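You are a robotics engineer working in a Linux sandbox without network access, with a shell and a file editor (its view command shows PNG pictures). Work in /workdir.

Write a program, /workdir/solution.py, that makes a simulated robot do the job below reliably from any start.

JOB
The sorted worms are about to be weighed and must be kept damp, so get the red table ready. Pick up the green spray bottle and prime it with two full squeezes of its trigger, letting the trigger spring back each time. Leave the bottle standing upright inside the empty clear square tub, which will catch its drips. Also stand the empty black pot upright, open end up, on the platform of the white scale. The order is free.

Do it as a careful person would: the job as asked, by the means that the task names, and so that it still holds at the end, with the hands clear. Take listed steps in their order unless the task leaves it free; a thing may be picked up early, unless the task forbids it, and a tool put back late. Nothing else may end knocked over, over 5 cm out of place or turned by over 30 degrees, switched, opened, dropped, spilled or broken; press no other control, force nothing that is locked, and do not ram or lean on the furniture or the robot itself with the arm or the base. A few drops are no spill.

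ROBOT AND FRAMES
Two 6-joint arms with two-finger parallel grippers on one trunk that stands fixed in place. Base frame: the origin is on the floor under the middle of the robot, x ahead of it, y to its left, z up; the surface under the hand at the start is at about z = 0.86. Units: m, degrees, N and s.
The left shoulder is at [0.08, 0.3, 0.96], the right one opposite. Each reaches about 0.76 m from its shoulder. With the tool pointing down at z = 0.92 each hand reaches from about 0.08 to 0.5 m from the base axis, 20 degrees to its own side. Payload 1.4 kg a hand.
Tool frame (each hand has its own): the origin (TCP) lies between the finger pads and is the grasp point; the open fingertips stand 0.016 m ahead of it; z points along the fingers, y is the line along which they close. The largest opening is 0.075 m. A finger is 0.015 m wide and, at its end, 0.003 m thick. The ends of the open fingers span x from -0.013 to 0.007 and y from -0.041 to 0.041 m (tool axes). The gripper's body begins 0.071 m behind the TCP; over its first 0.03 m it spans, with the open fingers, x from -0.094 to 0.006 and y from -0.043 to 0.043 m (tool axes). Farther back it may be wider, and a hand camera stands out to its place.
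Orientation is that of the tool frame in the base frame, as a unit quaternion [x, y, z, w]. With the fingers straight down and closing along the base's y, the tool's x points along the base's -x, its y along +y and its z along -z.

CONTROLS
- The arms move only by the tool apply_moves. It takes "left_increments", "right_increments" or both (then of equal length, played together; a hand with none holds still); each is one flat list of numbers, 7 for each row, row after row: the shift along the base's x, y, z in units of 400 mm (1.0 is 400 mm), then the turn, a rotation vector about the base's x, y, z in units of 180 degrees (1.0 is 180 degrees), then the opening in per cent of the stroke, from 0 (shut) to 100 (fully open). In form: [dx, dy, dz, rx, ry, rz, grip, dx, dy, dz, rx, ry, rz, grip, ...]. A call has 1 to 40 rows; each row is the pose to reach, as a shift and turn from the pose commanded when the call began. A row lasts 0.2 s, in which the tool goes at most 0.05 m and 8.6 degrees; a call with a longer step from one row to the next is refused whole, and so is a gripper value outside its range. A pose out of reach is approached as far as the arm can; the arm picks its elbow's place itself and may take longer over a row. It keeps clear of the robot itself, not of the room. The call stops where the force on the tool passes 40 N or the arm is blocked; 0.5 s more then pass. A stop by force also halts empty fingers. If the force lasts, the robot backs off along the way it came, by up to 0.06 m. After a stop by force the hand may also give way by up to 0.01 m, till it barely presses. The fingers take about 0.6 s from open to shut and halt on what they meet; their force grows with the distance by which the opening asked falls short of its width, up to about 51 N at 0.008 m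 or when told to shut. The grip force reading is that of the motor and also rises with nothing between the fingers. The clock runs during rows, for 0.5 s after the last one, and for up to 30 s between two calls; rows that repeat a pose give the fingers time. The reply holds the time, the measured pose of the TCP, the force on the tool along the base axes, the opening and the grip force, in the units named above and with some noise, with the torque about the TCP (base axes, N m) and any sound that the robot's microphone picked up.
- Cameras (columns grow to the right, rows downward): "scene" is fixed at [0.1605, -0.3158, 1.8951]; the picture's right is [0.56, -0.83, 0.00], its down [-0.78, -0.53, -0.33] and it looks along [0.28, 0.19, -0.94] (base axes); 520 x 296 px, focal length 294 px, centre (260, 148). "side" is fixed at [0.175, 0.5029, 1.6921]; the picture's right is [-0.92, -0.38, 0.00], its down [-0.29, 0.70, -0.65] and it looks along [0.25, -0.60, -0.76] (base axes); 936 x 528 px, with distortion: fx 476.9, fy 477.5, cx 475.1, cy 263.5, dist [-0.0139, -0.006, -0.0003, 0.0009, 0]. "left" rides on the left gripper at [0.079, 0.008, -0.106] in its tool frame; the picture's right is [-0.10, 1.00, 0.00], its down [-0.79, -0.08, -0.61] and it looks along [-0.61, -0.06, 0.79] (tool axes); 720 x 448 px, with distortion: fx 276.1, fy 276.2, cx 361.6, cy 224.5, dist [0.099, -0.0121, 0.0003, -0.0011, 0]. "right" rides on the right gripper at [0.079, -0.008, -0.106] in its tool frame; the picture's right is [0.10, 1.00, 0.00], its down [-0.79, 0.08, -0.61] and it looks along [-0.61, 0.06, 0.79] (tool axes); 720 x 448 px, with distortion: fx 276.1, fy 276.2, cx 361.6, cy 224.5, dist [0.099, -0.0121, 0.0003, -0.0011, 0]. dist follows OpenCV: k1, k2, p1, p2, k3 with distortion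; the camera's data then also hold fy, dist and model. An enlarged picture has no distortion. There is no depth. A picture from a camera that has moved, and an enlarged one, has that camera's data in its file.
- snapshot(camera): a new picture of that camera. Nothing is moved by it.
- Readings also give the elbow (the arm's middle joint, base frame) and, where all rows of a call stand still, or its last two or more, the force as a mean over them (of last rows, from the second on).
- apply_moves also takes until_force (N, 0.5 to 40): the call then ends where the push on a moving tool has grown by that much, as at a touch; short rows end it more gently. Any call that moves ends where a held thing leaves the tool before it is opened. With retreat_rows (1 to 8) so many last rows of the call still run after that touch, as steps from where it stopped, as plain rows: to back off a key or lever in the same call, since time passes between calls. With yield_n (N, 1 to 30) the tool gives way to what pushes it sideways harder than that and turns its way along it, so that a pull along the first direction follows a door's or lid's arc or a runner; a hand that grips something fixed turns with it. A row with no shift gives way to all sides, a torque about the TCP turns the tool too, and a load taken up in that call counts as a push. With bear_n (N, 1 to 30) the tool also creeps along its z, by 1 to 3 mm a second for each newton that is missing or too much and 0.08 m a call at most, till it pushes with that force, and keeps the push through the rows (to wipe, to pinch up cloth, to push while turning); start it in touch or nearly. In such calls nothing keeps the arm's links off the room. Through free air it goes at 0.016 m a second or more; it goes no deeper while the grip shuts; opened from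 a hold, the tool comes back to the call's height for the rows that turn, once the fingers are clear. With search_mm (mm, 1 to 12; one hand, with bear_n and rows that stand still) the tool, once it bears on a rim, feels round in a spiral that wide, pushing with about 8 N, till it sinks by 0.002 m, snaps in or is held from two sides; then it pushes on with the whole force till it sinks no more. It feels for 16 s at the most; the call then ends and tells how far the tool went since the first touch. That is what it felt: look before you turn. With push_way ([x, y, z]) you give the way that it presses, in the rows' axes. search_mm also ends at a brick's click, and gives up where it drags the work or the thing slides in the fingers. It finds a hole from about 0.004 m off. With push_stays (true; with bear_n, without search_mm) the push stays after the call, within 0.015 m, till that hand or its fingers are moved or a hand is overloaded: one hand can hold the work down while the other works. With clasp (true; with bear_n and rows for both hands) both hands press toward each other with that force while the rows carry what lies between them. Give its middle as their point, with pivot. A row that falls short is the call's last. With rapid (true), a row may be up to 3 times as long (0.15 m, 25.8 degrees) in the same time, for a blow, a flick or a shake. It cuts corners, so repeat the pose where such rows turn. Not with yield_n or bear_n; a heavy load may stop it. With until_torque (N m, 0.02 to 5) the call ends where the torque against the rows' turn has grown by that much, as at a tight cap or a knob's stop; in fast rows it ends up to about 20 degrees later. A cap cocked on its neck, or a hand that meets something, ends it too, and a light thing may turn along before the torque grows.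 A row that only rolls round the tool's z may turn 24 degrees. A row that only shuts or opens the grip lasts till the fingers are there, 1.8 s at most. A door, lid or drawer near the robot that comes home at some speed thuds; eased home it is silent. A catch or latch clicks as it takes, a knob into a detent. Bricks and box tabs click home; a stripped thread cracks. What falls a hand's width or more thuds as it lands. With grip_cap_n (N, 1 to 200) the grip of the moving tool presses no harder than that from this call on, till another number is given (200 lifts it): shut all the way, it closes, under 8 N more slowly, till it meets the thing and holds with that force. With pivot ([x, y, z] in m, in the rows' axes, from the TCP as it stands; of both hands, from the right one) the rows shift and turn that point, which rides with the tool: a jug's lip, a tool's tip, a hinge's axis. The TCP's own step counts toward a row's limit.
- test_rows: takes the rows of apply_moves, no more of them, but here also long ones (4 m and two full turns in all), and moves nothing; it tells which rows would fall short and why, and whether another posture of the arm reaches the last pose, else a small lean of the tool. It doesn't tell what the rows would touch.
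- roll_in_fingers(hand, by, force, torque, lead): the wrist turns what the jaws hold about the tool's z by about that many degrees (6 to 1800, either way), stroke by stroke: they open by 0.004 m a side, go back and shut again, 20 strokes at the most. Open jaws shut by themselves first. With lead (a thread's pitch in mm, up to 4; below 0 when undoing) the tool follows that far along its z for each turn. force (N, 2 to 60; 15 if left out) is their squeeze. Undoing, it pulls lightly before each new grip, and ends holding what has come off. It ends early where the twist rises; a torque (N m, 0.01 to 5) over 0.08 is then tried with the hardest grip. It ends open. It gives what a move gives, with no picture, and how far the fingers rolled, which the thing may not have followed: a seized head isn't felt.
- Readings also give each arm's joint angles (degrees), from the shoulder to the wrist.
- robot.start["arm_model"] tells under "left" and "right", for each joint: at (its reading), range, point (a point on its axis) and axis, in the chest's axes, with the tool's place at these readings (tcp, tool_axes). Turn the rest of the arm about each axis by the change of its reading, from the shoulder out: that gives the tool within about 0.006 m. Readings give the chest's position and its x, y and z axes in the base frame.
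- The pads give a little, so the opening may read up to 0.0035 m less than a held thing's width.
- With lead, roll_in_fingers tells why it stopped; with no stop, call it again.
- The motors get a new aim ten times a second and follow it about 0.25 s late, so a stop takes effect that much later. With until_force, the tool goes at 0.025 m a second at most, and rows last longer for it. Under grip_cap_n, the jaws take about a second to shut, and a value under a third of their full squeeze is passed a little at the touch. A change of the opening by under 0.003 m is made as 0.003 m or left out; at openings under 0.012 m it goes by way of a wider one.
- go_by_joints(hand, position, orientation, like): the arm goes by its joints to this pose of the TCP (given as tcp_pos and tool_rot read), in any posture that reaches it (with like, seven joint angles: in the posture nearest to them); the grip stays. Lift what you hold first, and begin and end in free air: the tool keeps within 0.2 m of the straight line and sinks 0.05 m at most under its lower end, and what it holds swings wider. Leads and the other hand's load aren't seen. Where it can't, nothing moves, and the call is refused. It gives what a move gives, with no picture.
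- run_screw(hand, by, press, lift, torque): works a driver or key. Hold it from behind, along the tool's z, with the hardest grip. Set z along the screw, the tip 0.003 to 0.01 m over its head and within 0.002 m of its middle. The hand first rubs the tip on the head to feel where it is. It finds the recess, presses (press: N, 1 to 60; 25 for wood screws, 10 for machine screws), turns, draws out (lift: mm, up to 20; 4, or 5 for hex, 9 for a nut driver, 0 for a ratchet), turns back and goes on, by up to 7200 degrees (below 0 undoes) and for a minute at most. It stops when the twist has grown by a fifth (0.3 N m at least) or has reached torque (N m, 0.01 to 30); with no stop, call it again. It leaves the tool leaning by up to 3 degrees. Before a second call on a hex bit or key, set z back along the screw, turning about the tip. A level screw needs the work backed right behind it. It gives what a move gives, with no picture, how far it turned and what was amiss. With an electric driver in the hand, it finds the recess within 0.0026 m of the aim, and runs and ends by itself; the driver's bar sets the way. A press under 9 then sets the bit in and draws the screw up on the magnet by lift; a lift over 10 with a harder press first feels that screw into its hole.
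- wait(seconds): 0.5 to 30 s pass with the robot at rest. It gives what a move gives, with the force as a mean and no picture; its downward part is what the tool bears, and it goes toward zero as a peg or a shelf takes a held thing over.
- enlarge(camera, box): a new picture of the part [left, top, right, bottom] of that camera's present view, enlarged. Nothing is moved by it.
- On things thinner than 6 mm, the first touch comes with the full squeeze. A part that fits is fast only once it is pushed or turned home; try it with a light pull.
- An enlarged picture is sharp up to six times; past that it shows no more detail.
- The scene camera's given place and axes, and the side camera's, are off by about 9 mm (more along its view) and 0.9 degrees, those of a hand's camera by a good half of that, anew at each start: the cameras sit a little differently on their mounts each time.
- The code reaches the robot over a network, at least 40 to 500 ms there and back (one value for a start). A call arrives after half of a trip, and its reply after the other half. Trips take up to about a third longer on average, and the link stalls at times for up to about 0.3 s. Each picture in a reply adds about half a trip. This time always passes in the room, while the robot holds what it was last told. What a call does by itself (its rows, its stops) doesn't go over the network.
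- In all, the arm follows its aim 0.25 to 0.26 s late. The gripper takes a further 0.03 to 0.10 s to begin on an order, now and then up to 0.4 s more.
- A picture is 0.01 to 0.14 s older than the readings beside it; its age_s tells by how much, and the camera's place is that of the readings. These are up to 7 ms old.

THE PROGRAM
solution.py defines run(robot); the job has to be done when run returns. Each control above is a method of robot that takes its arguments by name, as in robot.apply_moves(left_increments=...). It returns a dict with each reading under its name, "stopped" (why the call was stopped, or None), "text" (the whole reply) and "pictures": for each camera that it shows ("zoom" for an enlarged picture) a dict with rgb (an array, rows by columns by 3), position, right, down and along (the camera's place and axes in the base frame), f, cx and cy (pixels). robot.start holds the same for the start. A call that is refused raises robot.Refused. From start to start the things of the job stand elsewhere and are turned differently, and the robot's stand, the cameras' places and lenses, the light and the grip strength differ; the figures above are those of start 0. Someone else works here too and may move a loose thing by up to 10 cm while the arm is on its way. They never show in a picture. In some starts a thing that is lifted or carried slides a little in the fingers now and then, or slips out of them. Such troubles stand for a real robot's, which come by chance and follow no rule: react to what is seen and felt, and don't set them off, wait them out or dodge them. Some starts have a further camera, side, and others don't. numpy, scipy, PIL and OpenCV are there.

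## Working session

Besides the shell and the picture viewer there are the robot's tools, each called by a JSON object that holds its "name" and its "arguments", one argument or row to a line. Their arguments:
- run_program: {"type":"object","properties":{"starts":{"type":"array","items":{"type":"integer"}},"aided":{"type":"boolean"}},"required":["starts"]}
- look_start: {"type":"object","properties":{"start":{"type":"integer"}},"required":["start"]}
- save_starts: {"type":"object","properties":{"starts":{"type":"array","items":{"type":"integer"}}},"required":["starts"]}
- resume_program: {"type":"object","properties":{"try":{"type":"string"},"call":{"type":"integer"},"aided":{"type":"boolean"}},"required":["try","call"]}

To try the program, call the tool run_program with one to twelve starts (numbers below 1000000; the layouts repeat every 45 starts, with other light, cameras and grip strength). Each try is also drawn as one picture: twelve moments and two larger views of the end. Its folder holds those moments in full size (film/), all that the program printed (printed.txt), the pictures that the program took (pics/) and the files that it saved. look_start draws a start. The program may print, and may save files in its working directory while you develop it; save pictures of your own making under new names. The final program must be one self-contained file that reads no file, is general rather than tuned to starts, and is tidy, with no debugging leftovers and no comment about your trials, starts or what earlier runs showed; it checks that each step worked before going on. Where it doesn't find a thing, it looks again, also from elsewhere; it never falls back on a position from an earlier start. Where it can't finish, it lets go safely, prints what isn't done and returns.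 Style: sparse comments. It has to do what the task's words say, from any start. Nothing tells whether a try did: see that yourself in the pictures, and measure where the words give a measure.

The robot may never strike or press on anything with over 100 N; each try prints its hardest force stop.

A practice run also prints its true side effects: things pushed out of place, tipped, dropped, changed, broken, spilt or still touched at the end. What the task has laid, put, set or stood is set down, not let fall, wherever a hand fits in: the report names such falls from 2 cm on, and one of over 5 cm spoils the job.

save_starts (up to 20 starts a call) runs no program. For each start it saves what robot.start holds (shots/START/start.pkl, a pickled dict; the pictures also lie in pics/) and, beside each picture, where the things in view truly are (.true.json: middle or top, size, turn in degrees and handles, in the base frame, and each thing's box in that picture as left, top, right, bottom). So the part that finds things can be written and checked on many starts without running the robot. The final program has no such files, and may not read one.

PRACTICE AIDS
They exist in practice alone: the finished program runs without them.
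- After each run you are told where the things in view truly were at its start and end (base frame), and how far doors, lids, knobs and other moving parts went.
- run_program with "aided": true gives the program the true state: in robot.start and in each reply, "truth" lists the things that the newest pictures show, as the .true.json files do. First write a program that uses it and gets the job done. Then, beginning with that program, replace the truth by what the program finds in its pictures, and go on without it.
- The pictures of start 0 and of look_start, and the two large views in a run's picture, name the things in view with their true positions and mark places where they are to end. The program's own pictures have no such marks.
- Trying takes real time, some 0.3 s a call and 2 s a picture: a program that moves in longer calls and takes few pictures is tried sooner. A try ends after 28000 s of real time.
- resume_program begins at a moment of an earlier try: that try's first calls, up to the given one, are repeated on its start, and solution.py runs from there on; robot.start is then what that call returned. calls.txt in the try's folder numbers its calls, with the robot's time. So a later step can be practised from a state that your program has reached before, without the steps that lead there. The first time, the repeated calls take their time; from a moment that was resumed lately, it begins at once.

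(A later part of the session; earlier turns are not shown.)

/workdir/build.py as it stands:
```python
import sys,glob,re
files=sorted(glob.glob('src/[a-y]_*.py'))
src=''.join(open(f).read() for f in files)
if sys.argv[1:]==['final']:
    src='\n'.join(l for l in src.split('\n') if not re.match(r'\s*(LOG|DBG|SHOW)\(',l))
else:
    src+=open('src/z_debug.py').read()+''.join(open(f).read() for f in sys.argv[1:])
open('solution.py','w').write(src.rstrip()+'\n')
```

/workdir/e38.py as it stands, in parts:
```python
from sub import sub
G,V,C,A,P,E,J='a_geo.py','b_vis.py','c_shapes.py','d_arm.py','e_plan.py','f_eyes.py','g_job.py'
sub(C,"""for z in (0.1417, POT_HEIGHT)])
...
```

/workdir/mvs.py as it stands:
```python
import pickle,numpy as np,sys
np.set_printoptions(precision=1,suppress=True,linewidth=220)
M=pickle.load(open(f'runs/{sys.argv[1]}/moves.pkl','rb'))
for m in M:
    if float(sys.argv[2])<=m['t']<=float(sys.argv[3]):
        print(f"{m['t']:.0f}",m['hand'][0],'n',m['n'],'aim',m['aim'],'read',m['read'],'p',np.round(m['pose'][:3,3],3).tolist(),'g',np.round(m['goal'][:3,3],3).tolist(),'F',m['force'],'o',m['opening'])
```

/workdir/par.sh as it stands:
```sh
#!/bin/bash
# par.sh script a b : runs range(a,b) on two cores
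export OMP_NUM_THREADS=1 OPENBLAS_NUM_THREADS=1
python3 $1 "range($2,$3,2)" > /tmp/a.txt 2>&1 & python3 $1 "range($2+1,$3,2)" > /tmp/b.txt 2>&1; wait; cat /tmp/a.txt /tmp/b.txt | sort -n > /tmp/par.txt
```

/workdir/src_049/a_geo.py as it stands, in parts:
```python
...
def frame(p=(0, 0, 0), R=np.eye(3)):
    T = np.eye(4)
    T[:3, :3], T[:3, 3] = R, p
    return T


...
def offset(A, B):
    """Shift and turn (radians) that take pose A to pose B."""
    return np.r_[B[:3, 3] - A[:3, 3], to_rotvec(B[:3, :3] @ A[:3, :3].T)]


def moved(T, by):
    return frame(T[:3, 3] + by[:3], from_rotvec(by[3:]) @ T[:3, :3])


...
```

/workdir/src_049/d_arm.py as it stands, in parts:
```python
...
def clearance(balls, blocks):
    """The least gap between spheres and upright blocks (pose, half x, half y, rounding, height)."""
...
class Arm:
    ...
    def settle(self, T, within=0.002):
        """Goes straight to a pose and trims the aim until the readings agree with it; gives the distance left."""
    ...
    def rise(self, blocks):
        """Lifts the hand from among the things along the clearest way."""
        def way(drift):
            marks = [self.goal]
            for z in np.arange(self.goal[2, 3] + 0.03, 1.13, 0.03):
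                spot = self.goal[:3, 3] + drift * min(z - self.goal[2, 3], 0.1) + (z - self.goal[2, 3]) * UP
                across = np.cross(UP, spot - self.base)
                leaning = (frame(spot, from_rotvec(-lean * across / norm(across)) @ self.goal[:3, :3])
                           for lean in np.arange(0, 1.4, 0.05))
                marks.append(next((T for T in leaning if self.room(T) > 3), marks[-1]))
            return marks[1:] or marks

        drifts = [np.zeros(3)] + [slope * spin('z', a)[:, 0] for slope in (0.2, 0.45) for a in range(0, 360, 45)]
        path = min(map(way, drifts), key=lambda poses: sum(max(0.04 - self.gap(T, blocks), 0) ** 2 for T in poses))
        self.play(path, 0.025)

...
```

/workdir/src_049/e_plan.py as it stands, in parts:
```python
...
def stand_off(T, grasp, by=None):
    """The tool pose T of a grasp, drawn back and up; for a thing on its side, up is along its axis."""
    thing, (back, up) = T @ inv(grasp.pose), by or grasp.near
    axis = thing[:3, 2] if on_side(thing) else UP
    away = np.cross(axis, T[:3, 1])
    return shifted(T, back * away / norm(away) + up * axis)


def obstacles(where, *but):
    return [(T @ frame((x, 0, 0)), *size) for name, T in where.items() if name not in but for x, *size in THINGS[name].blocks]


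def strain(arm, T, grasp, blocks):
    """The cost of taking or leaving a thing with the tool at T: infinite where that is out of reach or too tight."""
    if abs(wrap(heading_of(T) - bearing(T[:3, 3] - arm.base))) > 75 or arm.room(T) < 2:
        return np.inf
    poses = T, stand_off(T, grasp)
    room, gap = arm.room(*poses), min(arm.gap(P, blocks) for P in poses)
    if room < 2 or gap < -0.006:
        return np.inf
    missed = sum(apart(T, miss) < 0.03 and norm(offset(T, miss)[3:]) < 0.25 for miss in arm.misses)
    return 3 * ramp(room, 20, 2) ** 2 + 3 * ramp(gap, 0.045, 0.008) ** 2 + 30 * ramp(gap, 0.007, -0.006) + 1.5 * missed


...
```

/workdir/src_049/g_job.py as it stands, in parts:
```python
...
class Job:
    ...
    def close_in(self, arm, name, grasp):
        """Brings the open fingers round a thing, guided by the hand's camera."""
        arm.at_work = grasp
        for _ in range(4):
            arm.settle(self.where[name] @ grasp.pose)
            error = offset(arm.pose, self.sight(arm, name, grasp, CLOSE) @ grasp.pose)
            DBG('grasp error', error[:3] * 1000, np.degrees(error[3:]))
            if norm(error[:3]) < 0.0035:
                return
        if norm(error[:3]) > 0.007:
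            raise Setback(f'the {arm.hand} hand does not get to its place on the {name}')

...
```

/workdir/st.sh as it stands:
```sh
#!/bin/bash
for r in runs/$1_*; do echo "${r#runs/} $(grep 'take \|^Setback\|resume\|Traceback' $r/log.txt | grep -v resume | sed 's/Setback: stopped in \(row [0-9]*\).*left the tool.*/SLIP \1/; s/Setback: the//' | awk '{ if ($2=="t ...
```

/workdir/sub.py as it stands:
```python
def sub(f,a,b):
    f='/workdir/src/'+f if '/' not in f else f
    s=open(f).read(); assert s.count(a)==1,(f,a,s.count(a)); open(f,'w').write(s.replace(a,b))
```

```bash
cd /workdir && grep -vE "TUB|   #.*(scene|side)|steady" runs/050_start127/log.txt | cut -c1-190 | sed -n 5,50p; python3 mvs.py 050_start162 0 30
```

```text
29s parked right [-0.1  1.6 -0.9]
29s calibrate right 0.881 [-0.  -3.6 12.5]
29s observe {bottle:(0.729,-0.115,0.860 y-154 t0) pot:(0.443,0.316,0.860 y-2 t0) scale:(0.793,0.077,0.862 y80 t0) tub:(0.512,-0.168,0.861 y7 t0)} {bottle:2 pot:2 scale:2 tub:2}
   #9 track bottle 0.59 (0.726,-0.104,0.853 y-155 t1) d[-3.  10.9 -6.5]
58s align scene bottle 0.6194 [ 7.4 -3.4  0. ]
58s align side bottle 0.6608 [-6.3 11.9  0. ]
58s observe {bottle:(0.727,-0.107,0.860 y-155 t0) pot:(0.436,0.325,0.860 y-2 t0) scale:(0.789,0.085,0.862 y80 t0) tub:(0.510,-0.162,0.861 y7 t0)} {}
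58s take bottle right z0.143 a130 p-0
   #12 track bottle 0.50 (0.732,-0.108,0.857 y-153 t1) d[ 5.8 -4.3  3. ]
    truth water [0.719, -0.113, 0.972] 34.0 0 [0.86, 1.085]
   #13 track bottle 0.33 (0.731,-0.110,0.857 y-149 t1) d[-1.4 -1.9  0. ]
89s grasp error [-2.  -3.6  0.2] [0.8 0.3 4.3]
    truth water [0.719, -0.116, 0.972] 43.0 0 [0.86, 1.085]
   #14 track bottle 0.31 (0.727,-0.108,0.858 y-145 t3) d[-4.2  2.3  1.1]
103s grasp error [-3.1 -1.6  0.7] [ 1.6 -0.   3.6]
    truth water [0.72, -0.116, 0.973] 43.0 1 [0.86, 1.085]
   #15 track bottle 0.33 (0.727,-0.111,0.857 y-142 t2) d[ 0.1 -3.1 -1. ]
109s grasp error [-1.3 -3.7 -1.2] [-0.1 -0.3  2.7]
    truth water [0.719, -0.119, 0.973] 46.0 1 [0.859, 1.086]
   #16 track bottle 0.34 (0.727,-0.112,0.857 y-137 t3) d[-0.  -1.3  0.7]
113s grasp error [ 0.3 -3.7 -0.2] [0.4 0.1 4.6]
116s shut 0.0276
    truth water [0.72, -0.116, 0.973] 48.0 1 [0.86, 1.085]
   #17 track bottle 0.33 (0.728,-0.111,0.857 y-133 t2) d[ 2.2  4.8 -0.1]
116s load 0.0276 [-4.1 -2.8 -0.3] [-0.1 -0.5  4.1]
116s align scene bottle 0.5054 [4.1 1.4 0. ]
116s align side bottle 0.4606 [-0.3  5.7  0. ]
116s observe {bottle:(0.733,-0.116,0.860 y-133 t1) pot:(0.435,0.326,0.860 y-2 t0) scale:(0.789,0.087,0.861 y80 t0) tub:(0.498,-0.191,0.860 y0 t0)} {scale:2 tub:2}
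    truth water [0.724, -0.332, 0.973] 107.0 1 [0.86, 1.086]
   #26 track bottle 0.34 (0.720,-0.329,0.859 y-73 t1) d[1.3 1.  0.6]
132s load 0.0276 [-1.   0.5  0.6] [-0.  -0.4 -0.1]
137s lower -6 [1.5 2.5 0.6] [-0.3 -1.2  0. ]
139s lower -14 [1.3 2.5 0.5] [-0.3 -1.3  0.1]
142s let go [-0.4  0.5  0.7]
151s parked right [ 1.  -0.9 -4.7]
151s observe {bottle:(0.721,-0.334,0.861 y-66 t0) pot:(0.436,0.325,0.860 y-2 t0) scale:(0.790,0.085,0.861 y80 t0) tub:(0.503,-0.204,0.861 y84 t0)} {bottle:1 pot:2 scale:2 tub:2}
    truth water [0.721, -0.336, 0.972] 114.0 0 [0.86, 1.085]
   #38 track bottle 0.56 (0.719,-0.322,0.855 y-63 t1) d[-2.  11.9 -5.1]
169s align scene bottle 0.3997 [-8.2 31.6  0. ]
169s align side bottle 0.415 [-6.3 19.9  0. ]
169s observe {bottle:(0.720,-0.325,0.860 y-63 t0) pot:(0.427,0.349,0.860 y-2 t0) scale:(0.780,0.110,0.861 y80 t0) tub:(0.494,-0.180,0.861 y84 t0)} {}
169s take bottle right z0.143 a70 p-0
   #41 track bottle 0.59 (0.722,-0.325,0.854 y-64 t1) d[ 3.5 -3.  -1.2]
   #42 track bottle 0.47 (0.720,-0.327,0.855 y-65 t1) d[-1.7 -1.9  1.3]
186s grasp error [-0.2 -2.1  1.2] [-0.1  1.  -0.6]
188s shut 0.0294
14 l n 14 aim [  0.2 -23.9  76.2  96.3  -0.5   0.4] read [  0.1 -23.5  76.4  96.8  -0.5   0.5] p [0.259, 0.299, 1.125] g [0.26, 0.299, 1.128] F [ 0.1  1.7 -1.4] o 0.0749
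18 l n 15 aim [ 80.  -26.3  92.5  53.8   0.   -0. ] read [ 79.8 -26.5  91.6  54.8   0.2   0.3] p [0.116, 0.612, 1.145] g [0.116, 0.615, 1.14] F [ 1.  -0.8  1.5] o 0.0749
22 r n 13 aim [ 0.1 -0.9 57.8 96.4  0.4 -0.2] read [ 0.2 -0.5 58.5 96.2  0.3 -0.2] p [0.357, -0.298, 1.123] g [0.356, -0.298, 1.127] F [-3.7  0.9 -6. ] o 0.0749
26 r n 15 aim [-80.  -26.3  92.5  53.8   0.   -0. ] read [-79.4 -26.   92.3  54.1  -0.6  -0.2] p [0.117, -0.615, 1.14] g [0.116, -0.615, 1.14] F [ 1.8 -1.9  5.3] o 0.0749
```

```bash
cd /workdir && python3 - <<'E'
from sub import sub
sub('d_arm.py','''        """Lifts the hand from among the things along the clearest way."""
''','''        """Lifts the hand from among the things along the clearest way, and straight out of one that it is in."""
''')
sub('d_arm.py','''        drifts = [np.zeros(3)] + [slope''','''        blocks = [block for block in blocks if clearance(np.array([[*self.goal[:3, 3], 0]]), [block]) > 0]
        drifts = [np.zeros(3)] + [slope''')
sub('e_plan.py','''    poses = T, stand_off(T, grasp)
    room, gap = arm.room(*poses), min(arm.gap(P, blocks) for P in poses)
    if room < 2 or gap < -0.006:
        return np.inf
''','''    before = stand_off(T, grasp)
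    room, gap = arm.room(T, before), min(arm.gap(P, blocks) for P in (T, before))
    if gap < 0.03:
        gap = min(gap, arm.gap(moved(T, offset(T, before) / 2), blocks))
    if room < 2 or gap < -0.006:
        return np.inf
''')
sub('g_job.py','''        arm.at_work = grasp
        for _ in range(4):
            arm.settle(self.where[name] @ grasp.pose)
''','''        arm.at_work, blocks = grasp, obstacles(self.where, name)
        for _ in range(4):
            T = self.where[name] @ grasp.pose
            unturned = frame(T[:3, 3], arm.goal[:3, :3])  # the hand does not follow a turning thing into its neighbour
            arm.settle(unturned if arm.gap(T, blocks) < min(0.012, arm.gap(unturned, blocks)) else T)
''')
E
cp /tmp/par.txt /tmp/par_old.txt; timeout 578 ./par.sh p3.py 0 42; grep -c OK /tmp/par.txt; grep -E "FAIL|SB|!" /tmp/par.txt | cut -c1-260; awk '{n+=gsub(/\[/,"[")} END{print n" grasps"}' /tmp/par.txt
```

```text
42
2 2 25s !3mm:approach [r b z0.14 a-90>0.72,-0.21] [r b z0.20 a0>0.52,-0.24] [l p z0.15 a29>0.58,0.08] OK 
126 grasps
```

```bash
cd /workdir && sed -n 1,25p p2.py | cut -c1-200; timeout 578 ./par.sh p3.py 42 80; grep -c OK /tmp/par.txt; grep -E "FAIL|SB|!" /tmp/par.txt | cut -c1-300; python3 build.py
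```

```text
from dev import *
def desc(arm,g,T):
    P=T@g.pose; return f"{arm.hand[0]} z{g.pose[2,3]:.2f} a{wrap(heading_of(g.pose)):.0f} h{wrap(heading_of(P)-bearing(P[:3,3]-arm.base)):.0f}"
LAY=[n for n in SHOTS if n<45 and n not in(5,19,35,39) or n==50]
def case(seed):
    if seed<len(LAY): return LAY[seed],layout(LAY[seed])
    rng=np.random.default_rng(seed); n=LAY[seed%len(LAY)]
    while True:
        W={k:shifted(T,np.r_[rng.normal(0,.012,2),0]) for k,T in layout(n).items()}
        if seed>=2*len(LAY): W['bottle']=turned(W['bottle'],rng.uniform(0,360))
        if clearance(np.array([[*W['bottle'][:3,3],.04]]),obstacles(W,'bottle'))>.02: return n,W
if __name__=='__main__':
  for seed in eval(sys.argv[1]):
    n,W=case(seed)
    t0=time.time(); r=Fake(n); L,R=Arm(r,'left'),Arm(r,'right'); d=W['bottle'][:3,3]-R.base
    s=f"d{norm(d[:2]):.2f} al{wrap(bearing(W['bottle'][:,0])-bearing(d)):4.0f}"; ok=False
    for k in range(7):
        w=ways_to_take([R],W,'bottle',HOLDS)
        if w and w[0][0]<2.5: ok=True; break
        tg=turning_targets(R,W); c,arm,g=best_transfer([L,R],W,'bottle',tg,True)
        if arm is None: s+=' NONE'; break
        s+=f' [{c:.1f} '+desc(arm,g,W['bottle']); P=W['bottle']@g.pose; B=obstacles(W,'bottle'); W['bottle']=best_place(arm,'bottle',g,inv(g.pose),W,tg,True)[1]; s+=f" >{W['bottle'][0,3]:.2f},{W['bott
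    if ok:
        g=w[0][2]; load=placed(inv(g.pose),THINGS['bottle'].balls); c,T,p=priming_place(L,R,inv(g.pose),W)
        if T is None: s+=' NOPRIME'; ok=False
20
```

{"name": "run_program", "arguments": {
  "starts": [127,162,172,37,82,171,173,175]
}}

```text
start 127: the program ran to its end; ended at 408 s after 230 calls; force stops 0; side effects: none; picture: runs/051_start127/film.png
truly, at the start (base frame, m): water mister middle [0.717, -0.109, 0.972], turned 26.0 degrees; water mister trigger middle [0.69, -0.122, 1.04], turned to -0.0 degrees (shut 0.0, open 20.0); weigh tub top [0.51, -0.158, 0.864], turned 97.0 degrees; black pot middle [0.447, 0.321, 0.936], turned -153.0 degrees; scale platform top [0.767, 0.089, 0.889], turned 78.0 degrees; clear weighing tub middle [0.51, -0.158, 0.899], turned 97.0 degrees; scale middle [0.79, 0.084, 0.875], turned 78.0 degrees; tare key middle [0.874, 0.149, 0.882], slid to -0.0 (shut 0.0, open 0.002); scale power key middle [0.841, -0.009, 0.882], slid to -0.0 (shut 0.0, open 0.002)
truly, at the end (base frame, m): water mister middle [0.526, -0.153, 0.976], turned -130.0 degrees; water mister trigger middle [0.546, -0.13, 1.044], turned to -0.0 degrees (shut 0.0, open 20.0); weigh tub top [0.511, -0.158, 0.864], turned 97.0 degrees; black pot middle [0.766, 0.083, 0.966], turned -165.0 degrees; scale platform top [0.767, 0.089, 0.889], turned 78.0 degrees
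truly, parts that move: water mister trigger turns from 0 (shut) to 20 (open) degrees: -0 at the start, -0 to 20 on the way, -0 at the end; tare key slides from 0 (shut) to 2 (open) mm: -0 at the start, -0 to -0 on the way, -0 at the end; scale power key slides from 0 (shut) to 2 (open) mm: -0 at the start, -0 to -0 on the way, -0 at the end; small lamp turns from -30 (shut) to 30 (open) degrees: 0 at the start, 0 to 0 on the way, 0 at the end; big lamp turns from -30 (shut) to 30 (open) degrees: -0 at the start, -0 to -0 on the way, -0 at the end; small lamp knob turns from 0 (shut) to 90 (open) degrees: 90 at the start, 90 to 90 on the way, 90 at the end
The job is done.

start 162: the program ran to its end; ended at 583 s after 345 calls; force stops 0; side effects: none; picture: runs/051_start162/film.png
truly, at the start (base frame, m): water mister middle [0.713, -0.106, 0.972], turned 124.0 degrees; water mister trigger middle [0.73, -0.131, 1.04], turned to -0.0 degrees (shut 0.0, open 20.0); weigh tub top [0.459, -0.298, 0.864], turned 70.0 degrees; black pot middle [0.486, 0.284, 0.936], turned 98.0 degrees; scale platform top [0.453, 0.05, 0.889], turned 41.0 degrees; clear weighing tub middle [0.459, -0.298, 0.899], turned 70.0 degrees; scale power key middle [0.452, -0.073, 0.882], slid to -0.0 (shut 0.0, open 0.002); scale middle [0.469, 0.032, 0.875], turned 41.0 degrees; tare key middle [0.575, 0.034, 0.882], slid to -0.0 (shut 0.0, open 0.002)
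truly, at the end (base frame, m): water mister middle [0.468, -0.3, 0.976], turned -139.0 degrees; water mister trigger middle [0.491, -0.28, 1.044], turned to -0.0 degrees (shut 0.0, open 20.0); weigh tub top [0.459, -0.298, 0.864], turned 70.0 degrees; black pot middle [0.455, 0.048, 0.966], turned 63.0 degrees; scale platform top [0.453, 0.05, 0.889], turned 41.0 degrees
truly, parts that move: water mister trigger turns from 0 (shut) to 20 (open) degrees: -0 at the start, -0 to 20 on the way, -0 at the end; scale power key slides from 0 (shut) to 2 (open) mm: -0 at the start, -0 to -0 on the way, -0 at the end; tare key slides from 0 (shut) to 2 (open) mm: -0 at the start, -0 to -0 on the way, -0 at the end; small lamp turns from -30 (shut) to 30 (open) degrees: 0 at the start, 0 to 0 on the way, 0 at the end; big lamp turns from -30 (shut) to 30 (open) degrees: -0 at the start, -0 to -0 on the way, -0 at the end
The job is done.

start 172: the program ran to its end; ended at 416 s after 226 calls; force stops 0; side effects: none; picture: runs/051_start172/film.png
truly, at the start (base frame, m): water mister middle [0.717, -0.109, 0.972], turned 26.0 degrees; water mister trigger middle [0.69, -0.122, 1.04], turned to -0.0 degrees (shut 0.0, open 20.0); weigh tub top [0.51, -0.158, 0.864], turned 97.0 degrees; black pot middle [0.447, 0.321, 0.936], turned -153.0 degrees; scale platform top [0.767, 0.089, 0.889], turned 78.0 degrees; clear weighing tub middle [0.51, -0.158, 0.899], turned 97.0 degrees; scale middle [0.79, 0.084, 0.875], turned 78.0 degrees; tare key middle [0.874, 0.149, 0.882], slid to -0.0 (shut 0.0, open 0.002); scale power key middle [0.841, -0.009, 0.882], slid to -0.0 (shut 0.0, open 0.002)
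truly, at the end (base frame, m): water mister middle [0.513, -0.147, 0.976], turned -120.0 degrees; water mister trigger middle [0.529, -0.12, 1.044], turned to -0.0 degrees (shut 0.0, open 20.0); black pot middle [0.769, 0.08, 0.966], turned -117.0 degrees
truly, parts that move: water mister trigger turns from 0 (shut) to 20 (open) degrees: -0 at the start, -0 to 20 on the way, -0 at the end; tare key slides from 0 (shut) to 2 (open) mm: -0 at the start, -0 to -0 on the way, -0 at the end; scale power key slides from 0 (shut) to 2 (open) mm: -0 at the start, -0 to -0 on the way, -0 at the end; small lamp turns from -30 (shut) to 30 (open) degrees: 0 at the start, 0 to 0 on the way, 0 at the end
The job is done.

start 37: the program ran to its end; ended at 595 s after 316 calls; force stops 0; side effects: none; picture: runs/051_start37/film.png
truly, at the start (base frame, m): water mister middle [0.717, -0.109, 0.972], turned 26.0 degrees; water mister trigger middle [0.69, -0.122, 1.04], turned to -0.0 degrees (shut 0.0, open 20.0); weigh tub top [0.51, -0.158, 0.864], turned 97.0 degrees; black pot middle [0.447, 0.321, 0.936], turned -153.0 degrees; scale platform top [0.767, 0.089, 0.889], turned 78.0 degrees; clear weighing tub middle [0.51, -0.158, 0.899], turned 97.0 degrees; scale middle [0.79, 0.084, 0.875], turned 78.0 degrees; tare key middle [0.874, 0.149, 0.882], slid to -0.0 (shut 0.0, open 0.002)
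truly, at the end (base frame, m): water mister middle [0.522, -0.155, 0.976], turned -108.0 degrees; water mister trigger middle [0.532, -0.126, 1.044], turned to -0.0 degrees (shut 0.0, open 20.0); weigh tub top [0.51, -0.157, 0.864], turned 97.0 degrees; black pot middle [0.784, 0.078, 0.966], turned 100.0 degrees; scale platform top [0.767, 0.089, 0.889], turned 78.0 degrees
truly, parts that move: water mister trigger turns from 0 (shut) to 20 (open) degrees: -0 at the start, -0 to 20 on the way, -0 at the end; tare key slides from 0 (shut) to 2 (open) mm: -0 at the start, -0 to -0 on the way, -0 at the end; scale power key slides from 0 (shut) to 2 (open) mm: -0 at the start, -0 to -0 on the way, -0 at the end; small lamp turns from -30 (shut) to 30 (open) degrees: 0 at the start, 0 to 0 on the way, 0 at the end; big lamp turns from -30 (shut) to 30 (open) degrees: -0 at the start, -0 to -0 on the way, -0 at the end
The job is done.

start 82: the program ran to its end; ended at 413 s after 253 calls; force stops 0; side effects: none; picture: runs/051_start82/film.png
truly, at the start (base frame, m): water mister middle [0.717, -0.109, 0.972], turned 26.0 degrees; water mister trigger middle [0.69, -0.122, 1.04], turned to -0.0 degrees (shut 0.0, open 20.0); weigh tub top [0.51, -0.158, 0.864], turned 97.0 degrees; black pot middle [0.447, 0.321, 0.936], turned -153.0 degrees; scale platform top [0.767, 0.089, 0.889], turned 78.0 degrees; clear weighing tub middle [0.51, -0.158, 0.899], turned 97.0 degrees; scale middle [0.79, 0.084, 0.875], turned 78.0 degrees; tare key middle [0.874, 0.149, 0.882], slid to -0.0 (shut 0.0, open 0.002); scale power key middle [0.841, -0.009, 0.882], slid to -0.0 (shut 0.0, open 0.002)
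truly, at the end (base frame, m): water mister middle [0.52, -0.152, 0.976], turned -119.0 degrees; water mister trigger middle [0.536, -0.125, 1.044], turned to -0.0 degrees (shut 0.0, open 20.0); black pot middle [0.782, 0.083, 0.966], turned -93.0 degrees
truly, parts that move: water mister trigger turns from 0 (shut) to 20 (open) degrees: -0 at the start, -0 to 20 on the way, -0 at the end; tare key slides from 0 (shut) to 2 (open) mm: -0 at the start, -0 to -0 on the way, -0 at the end; scale power key slides from 0 (shut) to 2 (open) mm: -0 at the start, -0 to -0 on the way, -0 at the end; small lamp turns from -30 (shut) to 30 (open) degrees: 0 at the start, 0 to 0 on the way, 0 at the end
The job is done.

start 171: the program ran to its end; ended at 287 s after 186 calls; force stops 0; side effects: none; picture: runs/051_start171/film.png
truly, at the start (base frame, m): water mister middle [0.736, -0.284, 0.972], turned -46.0 degrees; water mister trigger middle [0.715, -0.262, 1.04], turned to -0.0 degrees (shut 0.0, open 20.0); weigh tub top [0.393, -0.47, 0.864], turned -134.0 degrees; black pot middle [0.52, 0.202, 0.936], turned -40.0 degrees; scale platform top [0.527, -0.107, 0.889], turned -63.0 degrees; tare key middle [0.482, -0.222, 0.882], slid to -0.0 (shut 0.0, open 0.002); scale middle [0.506, -0.118, 0.875], turned -63.0 degrees; clear weighing tub middle [0.393, -0.47, 0.899], turned -134.0 degrees; scale power key middle [0.408, -0.077, 0.882], slid to -0.0 (shut 0.0, open 0.002)
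truly, at the end (base frame, m): water mister middle [0.408, -0.507, 0.976], turned 120.0 degrees; water mister trigger middle [0.423, -0.534, 1.044], turned to -0.0 degrees (shut 0.0, open 20.0); weigh tub top [0.393, -0.47, 0.864], turned -134.0 degrees; black pot middle [0.526, -0.114, 0.966], turned -106.0 degrees; scale platform top [0.527, -0.107, 0.889], turned -63.0 degrees; clear weighing tub middle [0.393, -0.47, 0.899], turned -134.0 degrees
truly, parts that move: water mister trigger turns from 0 (shut) to 20 (open) degrees: -0 at the start, -0 to 20 on the way, -0 at the end; tare key slides from 0 (shut) to 2 (open) mm: -0 at the start, -0 to -0 on the way, -0 at the end; scale power key slides from 0 (shut) to 2 (open) mm: -0 at the start, -0 to -0 on the way, -0 at the end; small lamp turns from -30 (shut) to 30 (open) degrees: 0 at the start, 0 to 0 on the way, 0 at the end; small lamp knob turns from 0 (shut) to 90 (open) degrees: 90 at the start, 90 to 90 on the way, 90 at the end
The job is done.

start 173: the program ran to its end; ended at 265 s after 181 calls; force stops 0; side effects: none; picture: runs/051_start173/film.png
truly, at the start (base frame, m): water mister middle [0.641, -0.161, 0.972], turned 26.0 degrees; water mister trigger middle [0.614, -0.174, 1.04], turned to -0.0 degrees (shut 0.0, open 20.0); weigh tub top [0.415, -0.244, 0.864], turned 72.0 degrees; black pot middle [0.386, 0.223, 0.936], turned 179.0 degrees; scale platform top [0.647, 0.074, 0.889], turned 103.0 degrees; clear weighing tub middle [0.415, -0.244, 0.899], turned 72.0 degrees
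truly, at the end (base frame, m): water mister middle [0.422, -0.236, 0.976], turned -128.0 degrees; water mister trigger middle [0.441, -0.212, 1.044], turned to -0.0 degrees (shut 0.0, open 20.0); black pot middle [0.652, 0.077, 0.966], turned 123.0 degrees; scale platform top [0.647, 0.074, 0.889], turned 103.0 degrees
truly, parts that move: water mister trigger turns from 0 (shut) to 20 (open) degrees: -0 at the start, -0 to 20 on the way, -0 at the end; scale power key slides from 0 (shut) to 2 (open) mm: -0 at the start, -0 to -0 on the way, -0 at the end; tare key slides from 0 (shut) to 2 (open) mm: -0 at the start, -0 to -0 on the way, -0 at the end; small lamp turns from -30 (shut) to 30 (open) degrees: 0 at the start, 0 to 0 on the way, 0 at the end
The job is done.

start 175: the program ran to its end; ended at 376 s after 198 calls; force stops 0; side effects: none; picture: runs/051_start175/film.png
truly, at the start (base frame, m): water mister middle [0.799, -0.093, 0.972], turned 89.0 degrees; water mister trigger middle [0.798, -0.124, 1.04], turned to -0.0 degrees (shut 0.0, open 20.0); weigh tub top [0.549, -0.255, 0.864], turned -59.0 degrees; black pot middle [0.663, 0.349, 0.936], turned -13.0 degrees; scale platform top [0.504, 0.078, 0.889], turned 40.0 degrees; clear weighing tub middle [0.549, -0.255, 0.899], turned -59.0 degrees; scale middle [0.519, 0.059, 0.875], turned 40.0 degrees; scale power key middle [0.502, -0.045, 0.882], slid to -0.0 (shut 0.0, open 0.002); tare key middle [0.626, 0.059, 0.882], slid to -0.0 (shut 0.0, open 0.002)
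truly, at the end (base frame, m): water mister middle [0.564, -0.256, 0.976], turned -139.0 degrees; black pot middle [0.513, 0.084, 0.966], turned -9.0 degrees
truly, parts that move: water mister trigger turns from 0 (shut) to 20 (open) degrees: -0 at the start, -0 to 20 on the way, -0 at the end; scale power key slides from 0 (shut) to 2 (open) mm: -0 at the start, -0 to -0 on the way, -0 at the end; tare key slides from 0 (shut) to 2 (open) mm: -0 at the start, -0 to -0 on the way, -0 at the end; big lamp turns from -30 (shut) to 30 (open) degrees: -0 at the start, -0 to -0 on the way, -0 at the end; small lamp turns from -30 (shut) to 30 (open) degrees: 0 at the start, 0 to 0 on the way, 0 at the end; big lamp knob turns from 0 (shut) to 90 (open) degrees: 90 at the start, 90 to 90 on the way, 90 at the end; small lamp knob turns from 0 (shut) to 90 (open) degrees: 90 at the start, 90 to 90 on the way, 90 at the end
The job is done.
```

```bash
cd /workdir && ./st.sh 051; cp -r src src_051; ls; wc -l src/*
```

```text
051_start127 rb14,a120 rb14,a80 rb20,a0 lp14,a30  | The job is done.
051_start162 rb14,a70 rb20,a0 [SLIP row 3] rb20,a0 [ right hand does not get to its place on the bottle] rb14,a-60 rb20,a0 lp14,a0  | The job is done.
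051_start171 rb14,a-90 rb20,a0 lp14,a0  | The job is done.
051_start172 rb20,a-180 rb14,a80 rb20,a0 lp14,a0  | The job is done.
051_start173 rb14,a110 rb20,a0 lp14,a0  | The job is done.
051_start175 rb14,a90 rb20,a0 lp14,a0  | The job is done.
051_start37 rb14,a120 rb14,a80 rb20,a0 [SLIP row 14] rb20,a0 lp14,a0 [Setback: no place in reach for the pot] lp14,a0  | The job is done.
051_start82 rb14,a120 rb14,a80 rb20,a0 [SLIP row 17] rb20,a0 lp14,a-15  | The job is done.
b1.py
build.py
c1.py
c2.py
data.py
dev.py
e1.py
e2.py
e3.py
e35.py
e36.py
e37.py
e38.py
e4.py
f1.py
f2.py
f3.py
final_037.py
final_042.py
final_049.py
g1.py
g2.py
g3.py
h1.py
h2.py
h3.py
j1.py
k1.py
kin.py
l.sh
m.py
mont.py
mot.py
mp.py
mv.py
mvs.py
p0.txt
p1.py
p1.txt
p2.py
p3.py
p4.py
par.sh
peek.py
pics
pt1.py
pt2.py
pv.py
q1.py
r1.py
r2.py
runs
shots
solution.py
src
src_025
src_029
src_031
src_032
src_033
src_034
src_035
src_037
src_040
src_041
src_047
src_048
src_049
src_051
st.sh
start0
sub.py
summ.py
t.py
t0.py
t1.py
t2.py
u1.py
u2.py
util.py
v1.py
view
x1.py
x_blind.py
x_noside.py
x_topple.py
x_tub.py
   86 src/a_geo.py
  224 src/b_vis.py
   68 src/c_shapes.py
  372 src/d_arm.py
  208 src/e_plan.py
  134 src/f_eyes.py
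  415 src/g_job.py
   50 src/z_debug.py
 1557 total
```

```bash
cd /workdir && ls runs | tail -12; cat runs/051_start162/log.txt | cut -c1-220 | head -150
```

```text
049_start169
050_start127
050_start150
050_start162
051_start127
051_start162
051_start171
051_start172
051_start173
051_start175
051_start37
051_start82
17s parked left [ 0.6 -2.1  2.8]
17s calibrate left 0.9313 [1.9 2.8 0.5]
26s parked right [ 1.3 -0.1 -1.2]
26s calibrate right 0.8996 [-1.  -2.   4.4]
   #1 scene bottle 0.71 (0.714,-0.091,0.860 y-54 t0) d[-0.3  0.6  0.2]
   #2 scene pot 0.55 (0.490,0.290,0.855 y2 t0) d[ 0.4  0.7 -4.7]
   #3 scene scale 0.96 (0.473,0.037,0.862 y42 t0) d[-0.7 -0.3  2.2]
   #4 scene tub 0.96 (0.468,-0.294,0.858 y71 t0) d[-1.1 -0.1 -1.5]
   #5 side bottle 0.55 (0.712,-0.106,0.854 y-56 t1) d[-1.6 -2.5 -3. ]
   #6 side pot 0.47 (0.496,0.275,0.854 y-10 t1) d[-0.7 -0.7 -0.6]
   #7 side scale 0.89 (0.477,0.026,0.854 y41 t1) d[-2.5 -0.6 -3. ]
   #8 side tub 0.88 (0.466,-0.302,0.856 y70 t1) d[-1.1 -1.3 -1.6]
26s observe {bottle:(0.714,-0.101,0.858 y-54 t0) pot:(0.495,0.279,0.856 y2 t0) scale:(0.478,0.030,0.858 y42 t0) tub:(0.468,-0.299,0.858 y71 t0)} {bottle:2 pot:2 scale:2 tub:2}
   #9 track bottle 0.66 (0.706,-0.100,0.842 y-56 t2) d[ -7.8   0.5 -15.6]
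   #10 scene align bottle 0.64 (0.714,-0.091,0.859 y-54 t1) d[ 2.5  2.4 -0.8]
50s align scene bottle 0.6442 [-2.1 -9.6  0. ]
   #11 side align bottle 0.55 (0.712,-0.106,0.854 y-56 t1) d[-6.5 -5.4 -6. ]
50s align side bottle 0.5528 [-4.   3.4 -0. ]
50s observe {bottle:(0.712,-0.100,0.860 y-56 t0) pot:(0.489,0.279,0.858 y2 t0) scale:(0.473,0.029,0.859 y42 t0) tub:(0.465,-0.301,0.859 y71 t0)} {}
50s take bottle right z0.143 a70 p-0
   #12 track bottle 0.57 (0.711,-0.098,0.843 y-56 t3) d[4.9 1.9 0.9]
   #13 track bottle 0.47 (0.712,-0.101,0.848 y-56 t3) d[ 0.9 -2.9  4.5]
69s grasp error [ 0.9 -4.5  3.9] [-0.   0.2  0.4]
   #14 track bottle 0.47 (0.712,-0.100,0.849 y-56 t3) d[-0.4  0.9  1.1]
76s grasp error [-1.2  0.8  2.7] [-0. -0. -1.]
78s shut 0.0289
   #15 track bottle 0.43 (0.711,-0.101,0.849 y-55 t3) d[-0.5 -1.6 -1. ]
78s load 0.0289 [ 0.7 -0.9 -1. ] [-0.2  0.   0.8]
   #16 scene align bottle 0.58 (0.713,-0.091,0.860 y-54 t1) d[ 0.1 -0.7  0.8]
78s align scene bottle 0.5834 [ 4.4 -8.7  0. ]
   #17 scene unmoved scale 0.96 (0.473,0.038,0.860 y42 t0) d[-0.4  0.6 -0.1]
78s steady scene scale [0.96, 0.44, 0.36]
   #18 scene unmoved tub 0.79 (0.467,-0.294,0.859 y72 t0) d[ 0.3 -0.7 -0.3]
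78s steady scene tub [0.78, 0.42, 0.41]
   #19 side align bottle 0.54 (0.713,-0.105,0.856 y-56 t1) d[-2.  -1.7 -3.6]
78s align side bottle 0.5443 [2.8 3.9 0. ]
   #20 side unmoved scale 0.90 (0.478,0.027,0.856 y41 t0) d[-1.5 -0.1 -1.3]
78s steady side scale [0.9, 0.34]
   #21 side unmoved tub 0.83 (0.466,-0.302,0.856 y70 t0) d[-1.8 -0.2 -1.3]
78s steady side tub [0.82, 0.44]
78s observe {bottle:(0.718,-0.100,0.860 y-55 t0) pot:(0.496,0.280,0.857 y2 t0) scale:(0.480,0.029,0.859 y42 t0) tub:(0.471,-0.300,0.859 y71 t0)} {scale:2 tub:2}
   #22 track bottle 0.49 (0.713,-0.153,0.855 y-7 t3) d[-0.3 -0.7  0.4]
92s load 0.0289 [ 0.  -0.1  0.4] [-0.2  0.2  0.9]
97s lower -6 [-1.8  3.4  4.2] [ 0.7 -0.3  0.5]
98s lower -14 [-1.7  3.6  3.7] [ 0.7 -0.7  0.4]
102s let go [-0.9  0.5 -0.4]
112s parked right [ 1.8 -1.6 -6.7]
   #23 scene bottle 0.55 (0.715,-0.142,0.861 y-7 t1) d[-2.4  2.9  0.9]
   #24 scene pot 0.54 (0.489,0.289,0.859 y3 t0) d[-0.8  0.3 -0.7]
   #25 scene scale 0.95 (0.473,0.037,0.862 y42 t0) d[-0.7 -0.4  2.1]
   #26 scene tub 0.96 (0.468,-0.294,0.858 y71 t0) d[-0.9 -0.2 -1.5]
   #27 side bottle 0.56 (0.714,-0.157,0.854 y-8 t1) d[-1.2 -2.6 -4.2]
   #28 side pot 0.48 (0.496,0.275,0.854 y-7 t1) d[-0.9 -0.6 -0.7]
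   #29 side scale 0.89 (0.476,0.026,0.854 y41 t0) d[-2.6 -0.7 -3.1]
   #30 side tub 0.92 (0.466,-0.302,0.856 y70 t1) d[-1.  -0.6 -0.8]
112s observe {bottle:(0.713,-0.152,0.859 y-8 t0) pot:(0.489,0.279,0.857 y3 t0) scale:(0.473,0.029,0.859 y42 t0) tub:(0.464,-0.301,0.858 y71 t0)} {bottle:2 pot:2 scale:2 tub:2}
   #31 track bottle 0.60 (0.718,-0.159,0.844 y-10 t1) d[  4.8  -6.7 -15.4]
   #32 scene align bottle 0.47 (0.714,-0.142,0.862 y-8 t0) d[1.5 4.4 1.9]
126s align scene bottle 0.4668 [  2.4 -13.4   0. ]
   #33 side align bottle 0.57 (0.713,-0.157,0.853 y-8 t1) d[-1.6 -4.4 -6.7]
126s align side bottle 0.5685 [ 0.6 -1.9  0. ]
126s observe {bottle:(0.718,-0.156,0.860 y-10 t0) pot:(0.495,0.274,0.857 y3 t0) scale:(0.478,0.024,0.858 y42 t0) tub:(0.469,-0.305,0.858 y71 t0)} {}
126s take bottle right z0.205 a0 p15
   #34 track bottle 0.59 (0.719,-0.158,0.848 y-8 t1) d[0.8 0.3 3.6]
   #35 track bottle 0.49 (0.718,-0.153,0.850 y-7 t1) d[-0.4  5.   2.9]
146s grasp error [-1.6  2.3  1.7] [ 1.1 -0.2  0.5]
148s shut 0.0238
   #36 track bottle 0.46 (0.709,-0.154,0.851 y-8 t3) d[-11.   -2.3   0.8]
148s load 0.0238 [ 2.  -2.9  0.5] [ 0.2  3.6 -1.5]
   #37 scene align bottle 0.28 (0.714,-0.143,0.860 y-9 t1) d[-4.6  4.5  0. ]
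   #38 scene unmoved scale 0.96 (0.474,0.037,0.860 y41 t0) d[-0.2  0.4 -0. ]
148s steady scene scale [0.96, 0.43, 0.33]
   #39 scene unmoved tub 0.66 (0.470,-0.294,0.859 y70 t0) d[ 2.9 -1.6 -0.4]
148s steady scene tub [0.65, 0.29]
   #40 side align bottle 0.41 (0.714,-0.157,0.855 y-7 t1) d[ 0.4 -5.  -5.5]
148s align side bottle 0.4141 [-9.9  0.9  0. ]
   #41 side unmoved scale 0.91 (0.478,0.027,0.856 y41 t0) d[-1.3 -0.2 -1.1]
148s steady side scale [0.91, 0.34, 0.32]
   #42 side unmoved tub 0.60 (0.466,-0.301,0.857 y69 t0) d[-0.9  0.6 -0.1]
148s steady side tub [0.58, 0.29]
148s observe {bottle:(0.707,-0.154,0.860 y-8 t3) pot:(0.489,0.276,0.857 y3 t0) scale:(0.473,0.025,0.859 y42 t0) tub:(0.464,-0.304,0.858 y71 t0)} {scale:2 tub:2}
   #43 track bottle 0.49 (0.627,-0.159,0.853 y60 t3) d[ -4.1 -10.1  -1.4]
161s load 0.0238 [-0.6  0.2 -1.8] [-2.7  1.   0.7]
   #44 track bottle 0.49 (0.632,-0.149,0.877 y59 t1) d[ 1.9  1.6 -0.1]
164s load 0.0238 [-0.4  0.1 -0.1] [ 0.6 -0.6  0. ]
   #45 track bottle 0.55 (0.643,-0.142,0.884 y59 t3) d[13.7 10.4 -8.3]
   #46 track bottle 0.58 (0.640,-0.139,0.887 y60 t3) d[-3.   2.4  2.5]
   #47 track bottle 0.50 (0.640,-0.138,0.891 y59 t3) d[-0.7  1.1  3.5]
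192s grasp error [-1.3  0.9  5.2] [-0.1 -0.3 -0.1]
   #48 track bottle 0.50 (0.639,-0.138,0.892 y60 t3) d[-0.2 -0.2  1.3]
198s grasp error [-1.3  0.   2.8] [-0.2 -0.3 -0. ]
  TEXT heard: click
200s squeezed 0.0464 True
   #49 track bottle 0.49 (0.642,-0.138,0.895 y60 t4) d[2.2 0.4 2.7]
206s grasp error [-0.9 -2.   0.8] [ 1.2 -0.9  0.1]
  STOPPED stopped in row 3 (left hand): the held thing left the tool; the commanded pose is now the measured one
  TEXT heard: click
  TEXT stopped in row 3 (left hand): the held thing left the tool; the commanded pose is now the measured one
209s resume right [  2.9  -3.2 -60.8]
209s resume left [-0.5 -1.   0.4]
209s squeezed 0.0277 True
Setback: stopped in row 3 (left hand): the held thing left the tool; the commanded pose is now the measured one
212s let go [-2.9 -4.2  0.6]
225s parked left [-0.3 -0.6  4.3]
240s lower -6 [-0.7  1.7 12. ] [ 0.7 -3.3  1.2]
244s let go [-0.8  0.5 -4.4]
254s parked right [ 1.5 -0.7 -5.3]
   #50 scene bottle 0.69 (0.719,-0.126,0.857 y61 t0) d[ 1.4  0.1 -2.7]
   #51 scene pot 0.55 (0.490,0.289,0.857 y4 t0) d[-0.4  0.6 -2.9]
   #52 scene scale 0.95 (0.473,0.037,0.862 y42 t0) d[-0.7 -0.3  2.2]
   #53 scene tub 0.96 (0.468,-0.294,0.858 y71 t0) d[-1.1 -0.1 -1.5]
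   #54 side bottle 0.58 (0.716,-0.139,0.855 y60 t1) d[-1.4 -2.  -4.2]
   #55 side pot 0.44 (0.490,0.277,0.846 y-21 t0) d[-6.4  0.9 -7.9]
   #56 side scale 0.89 (0.476,0.026,0.854 y41 t0) d[-3.  -0.7 -3.4]
   #57 side tub 0.91 (0.466,-0.302,0.856 y70 t1) d[-0.5 -0.7 -0.8]
254s observe {bottle:(0.717,-0.137,0.860 y61 t0) pot:(0.493,0.277,0.857 y4 t0) scale:(0.476,0.026,0.859 y42 t0) tub:(0.466,-0.303,0.858 y71 t0)} {bottle:2 pot:2 scale:2 tub:2}
   #58 track bottle 0.64 (0.705,-0.124,0.851 y60 t3) d[-12.5  12.7  -8.7]
   #59 scene align bottle 0.69 (0.719,-0.126,0.857 y61 t1) d[ 2.5 -0.1 -2.9]
269s align scene bottle 0.6874 [-7.7 -5.2  0. ]
   #60 side align bottle 0.59 (0.716,-0.139,0.855 y59 t1) d[-2.  -1.1 -4.9]
269s align side bottle 0.595 [-9.5  7.   0. ]
269s observe {bottle:(0.709,-0.131,0.860 y60 t0) pot:(0.484,0.283,0.857 y4 t0) scale:(0.468,0.033,0.859 y42 t0) tub:(0.459,-0.297,0.858 y71 t0)} {}
269s take bottle right z0.205 a0 p6
   #61 track bottle 0.56 (0.713,-0.121,0.852 y61 t4) d[7.8 3.4 1.4]
   #62 track bottle 0.49 (0.721,-0.121,0.855 y61 t3) d[ 8.4 -0.7  2.4]
288s grasp error [7.3 1.2 1.9] [-0.8 -0.2 -0. ]
   #63 track bottle 0.54 (0.723,-0.124,0.857 y61 t2) d[ 1.6 -2.7  2.1]
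314s grasp error [9.4 0.2 7.7] [-0.8 -0.2 -0.3]
   #64 track bottle 0.52 (0.720,-0.124,0.855 y60 t3) d[-3.2  0.1 -1.8]
338s grasp error [ 9.2 -0.5 -2.5] [ 0.1  0.8 -0.6]
   #65 track bottle 0.54 (0.720,-0.125,0.855 y60 t3) d[ 0.6 -0.5  0.3]
342s grasp error [ 9.1 -0.4  0.9] [-0.2  0.4 -0.3]
Setback: the right hand does not get to its place on the bottle
344s let go [0.1 0.9 0.3]
354s parked right [ 2.  -0.5 -3.7]
   #66 scene bottle 0.68 (0.719,-0.126,0.857 y61 t0) d[ 1.1  0.1 -2.3]
   #67 scene pot 0.56 (0.490,0.290,0.855 y2 t0) d[-0.3  0.9 -4.3]
   #68 scene scale 0.96 (0.473,0.037,0.862 y42 t0) d[-0.7 -0.3  2.1]
   #69 scene tub 0.96 (0.468,-0.294,0.858 y71 t0) d[-1.1 -0.  -1.5]
   #70 side bottle 0.58 (0.716,-0.139,0.855 y59 t1) d[-1.  -1.8 -3.9]
   #71 side pot 0.48 (0.496,0.275,0.854 y-0 t1) d[-1.  -0.4 -0.8]
   #72 side scale 0.89 (0.476,0.026,0.854 y41 t0) d[-3.2 -0.7 -3.7]
   #73 side tub 0.92 (0.467,-0.302,0.856 y70 t1) d[-0.5 -0.5 -0.6]
354s observe {bottle:(0.715,-0.135,0.860 y61 t0) pot:(0.489,0.279,0.857 y2 t0) scale:(0.473,0.029,0.859 y42 t0) tub:(0.464,-0.301,0.858 y71 t0)} {bottle:2 pot:2 scale:2 tub:2}
   #74 track bottle 0.68 (0.707,-0.139,0.843 y59 t2) d[ -8.4  -3.7 -16.3]
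   #75 scene align bottle 0.68 (0.719,-0.126,0.857 y61 t1) d[-1.8  1.9 -2.6]
371s align scene bottle 0.6846 [ -5.9 -12.1   0. ]
   #76 side align bottle 0.59 (0.716,-0.140,0.855 y60 t1) d[ 0.7  1.4 -4.8]
371s align side bottle 0.5904 [-7.5  0.2  0. ]
371s observe {bottle:(0.711,-0.138,0.860 y59 t0) pot:(0.485,0.276,0.857 y2 t0) scale:(0.470,0.026,0.859 y42 t0) tub:(0.461,-0.304,0.858 y71 t0)} {}
```

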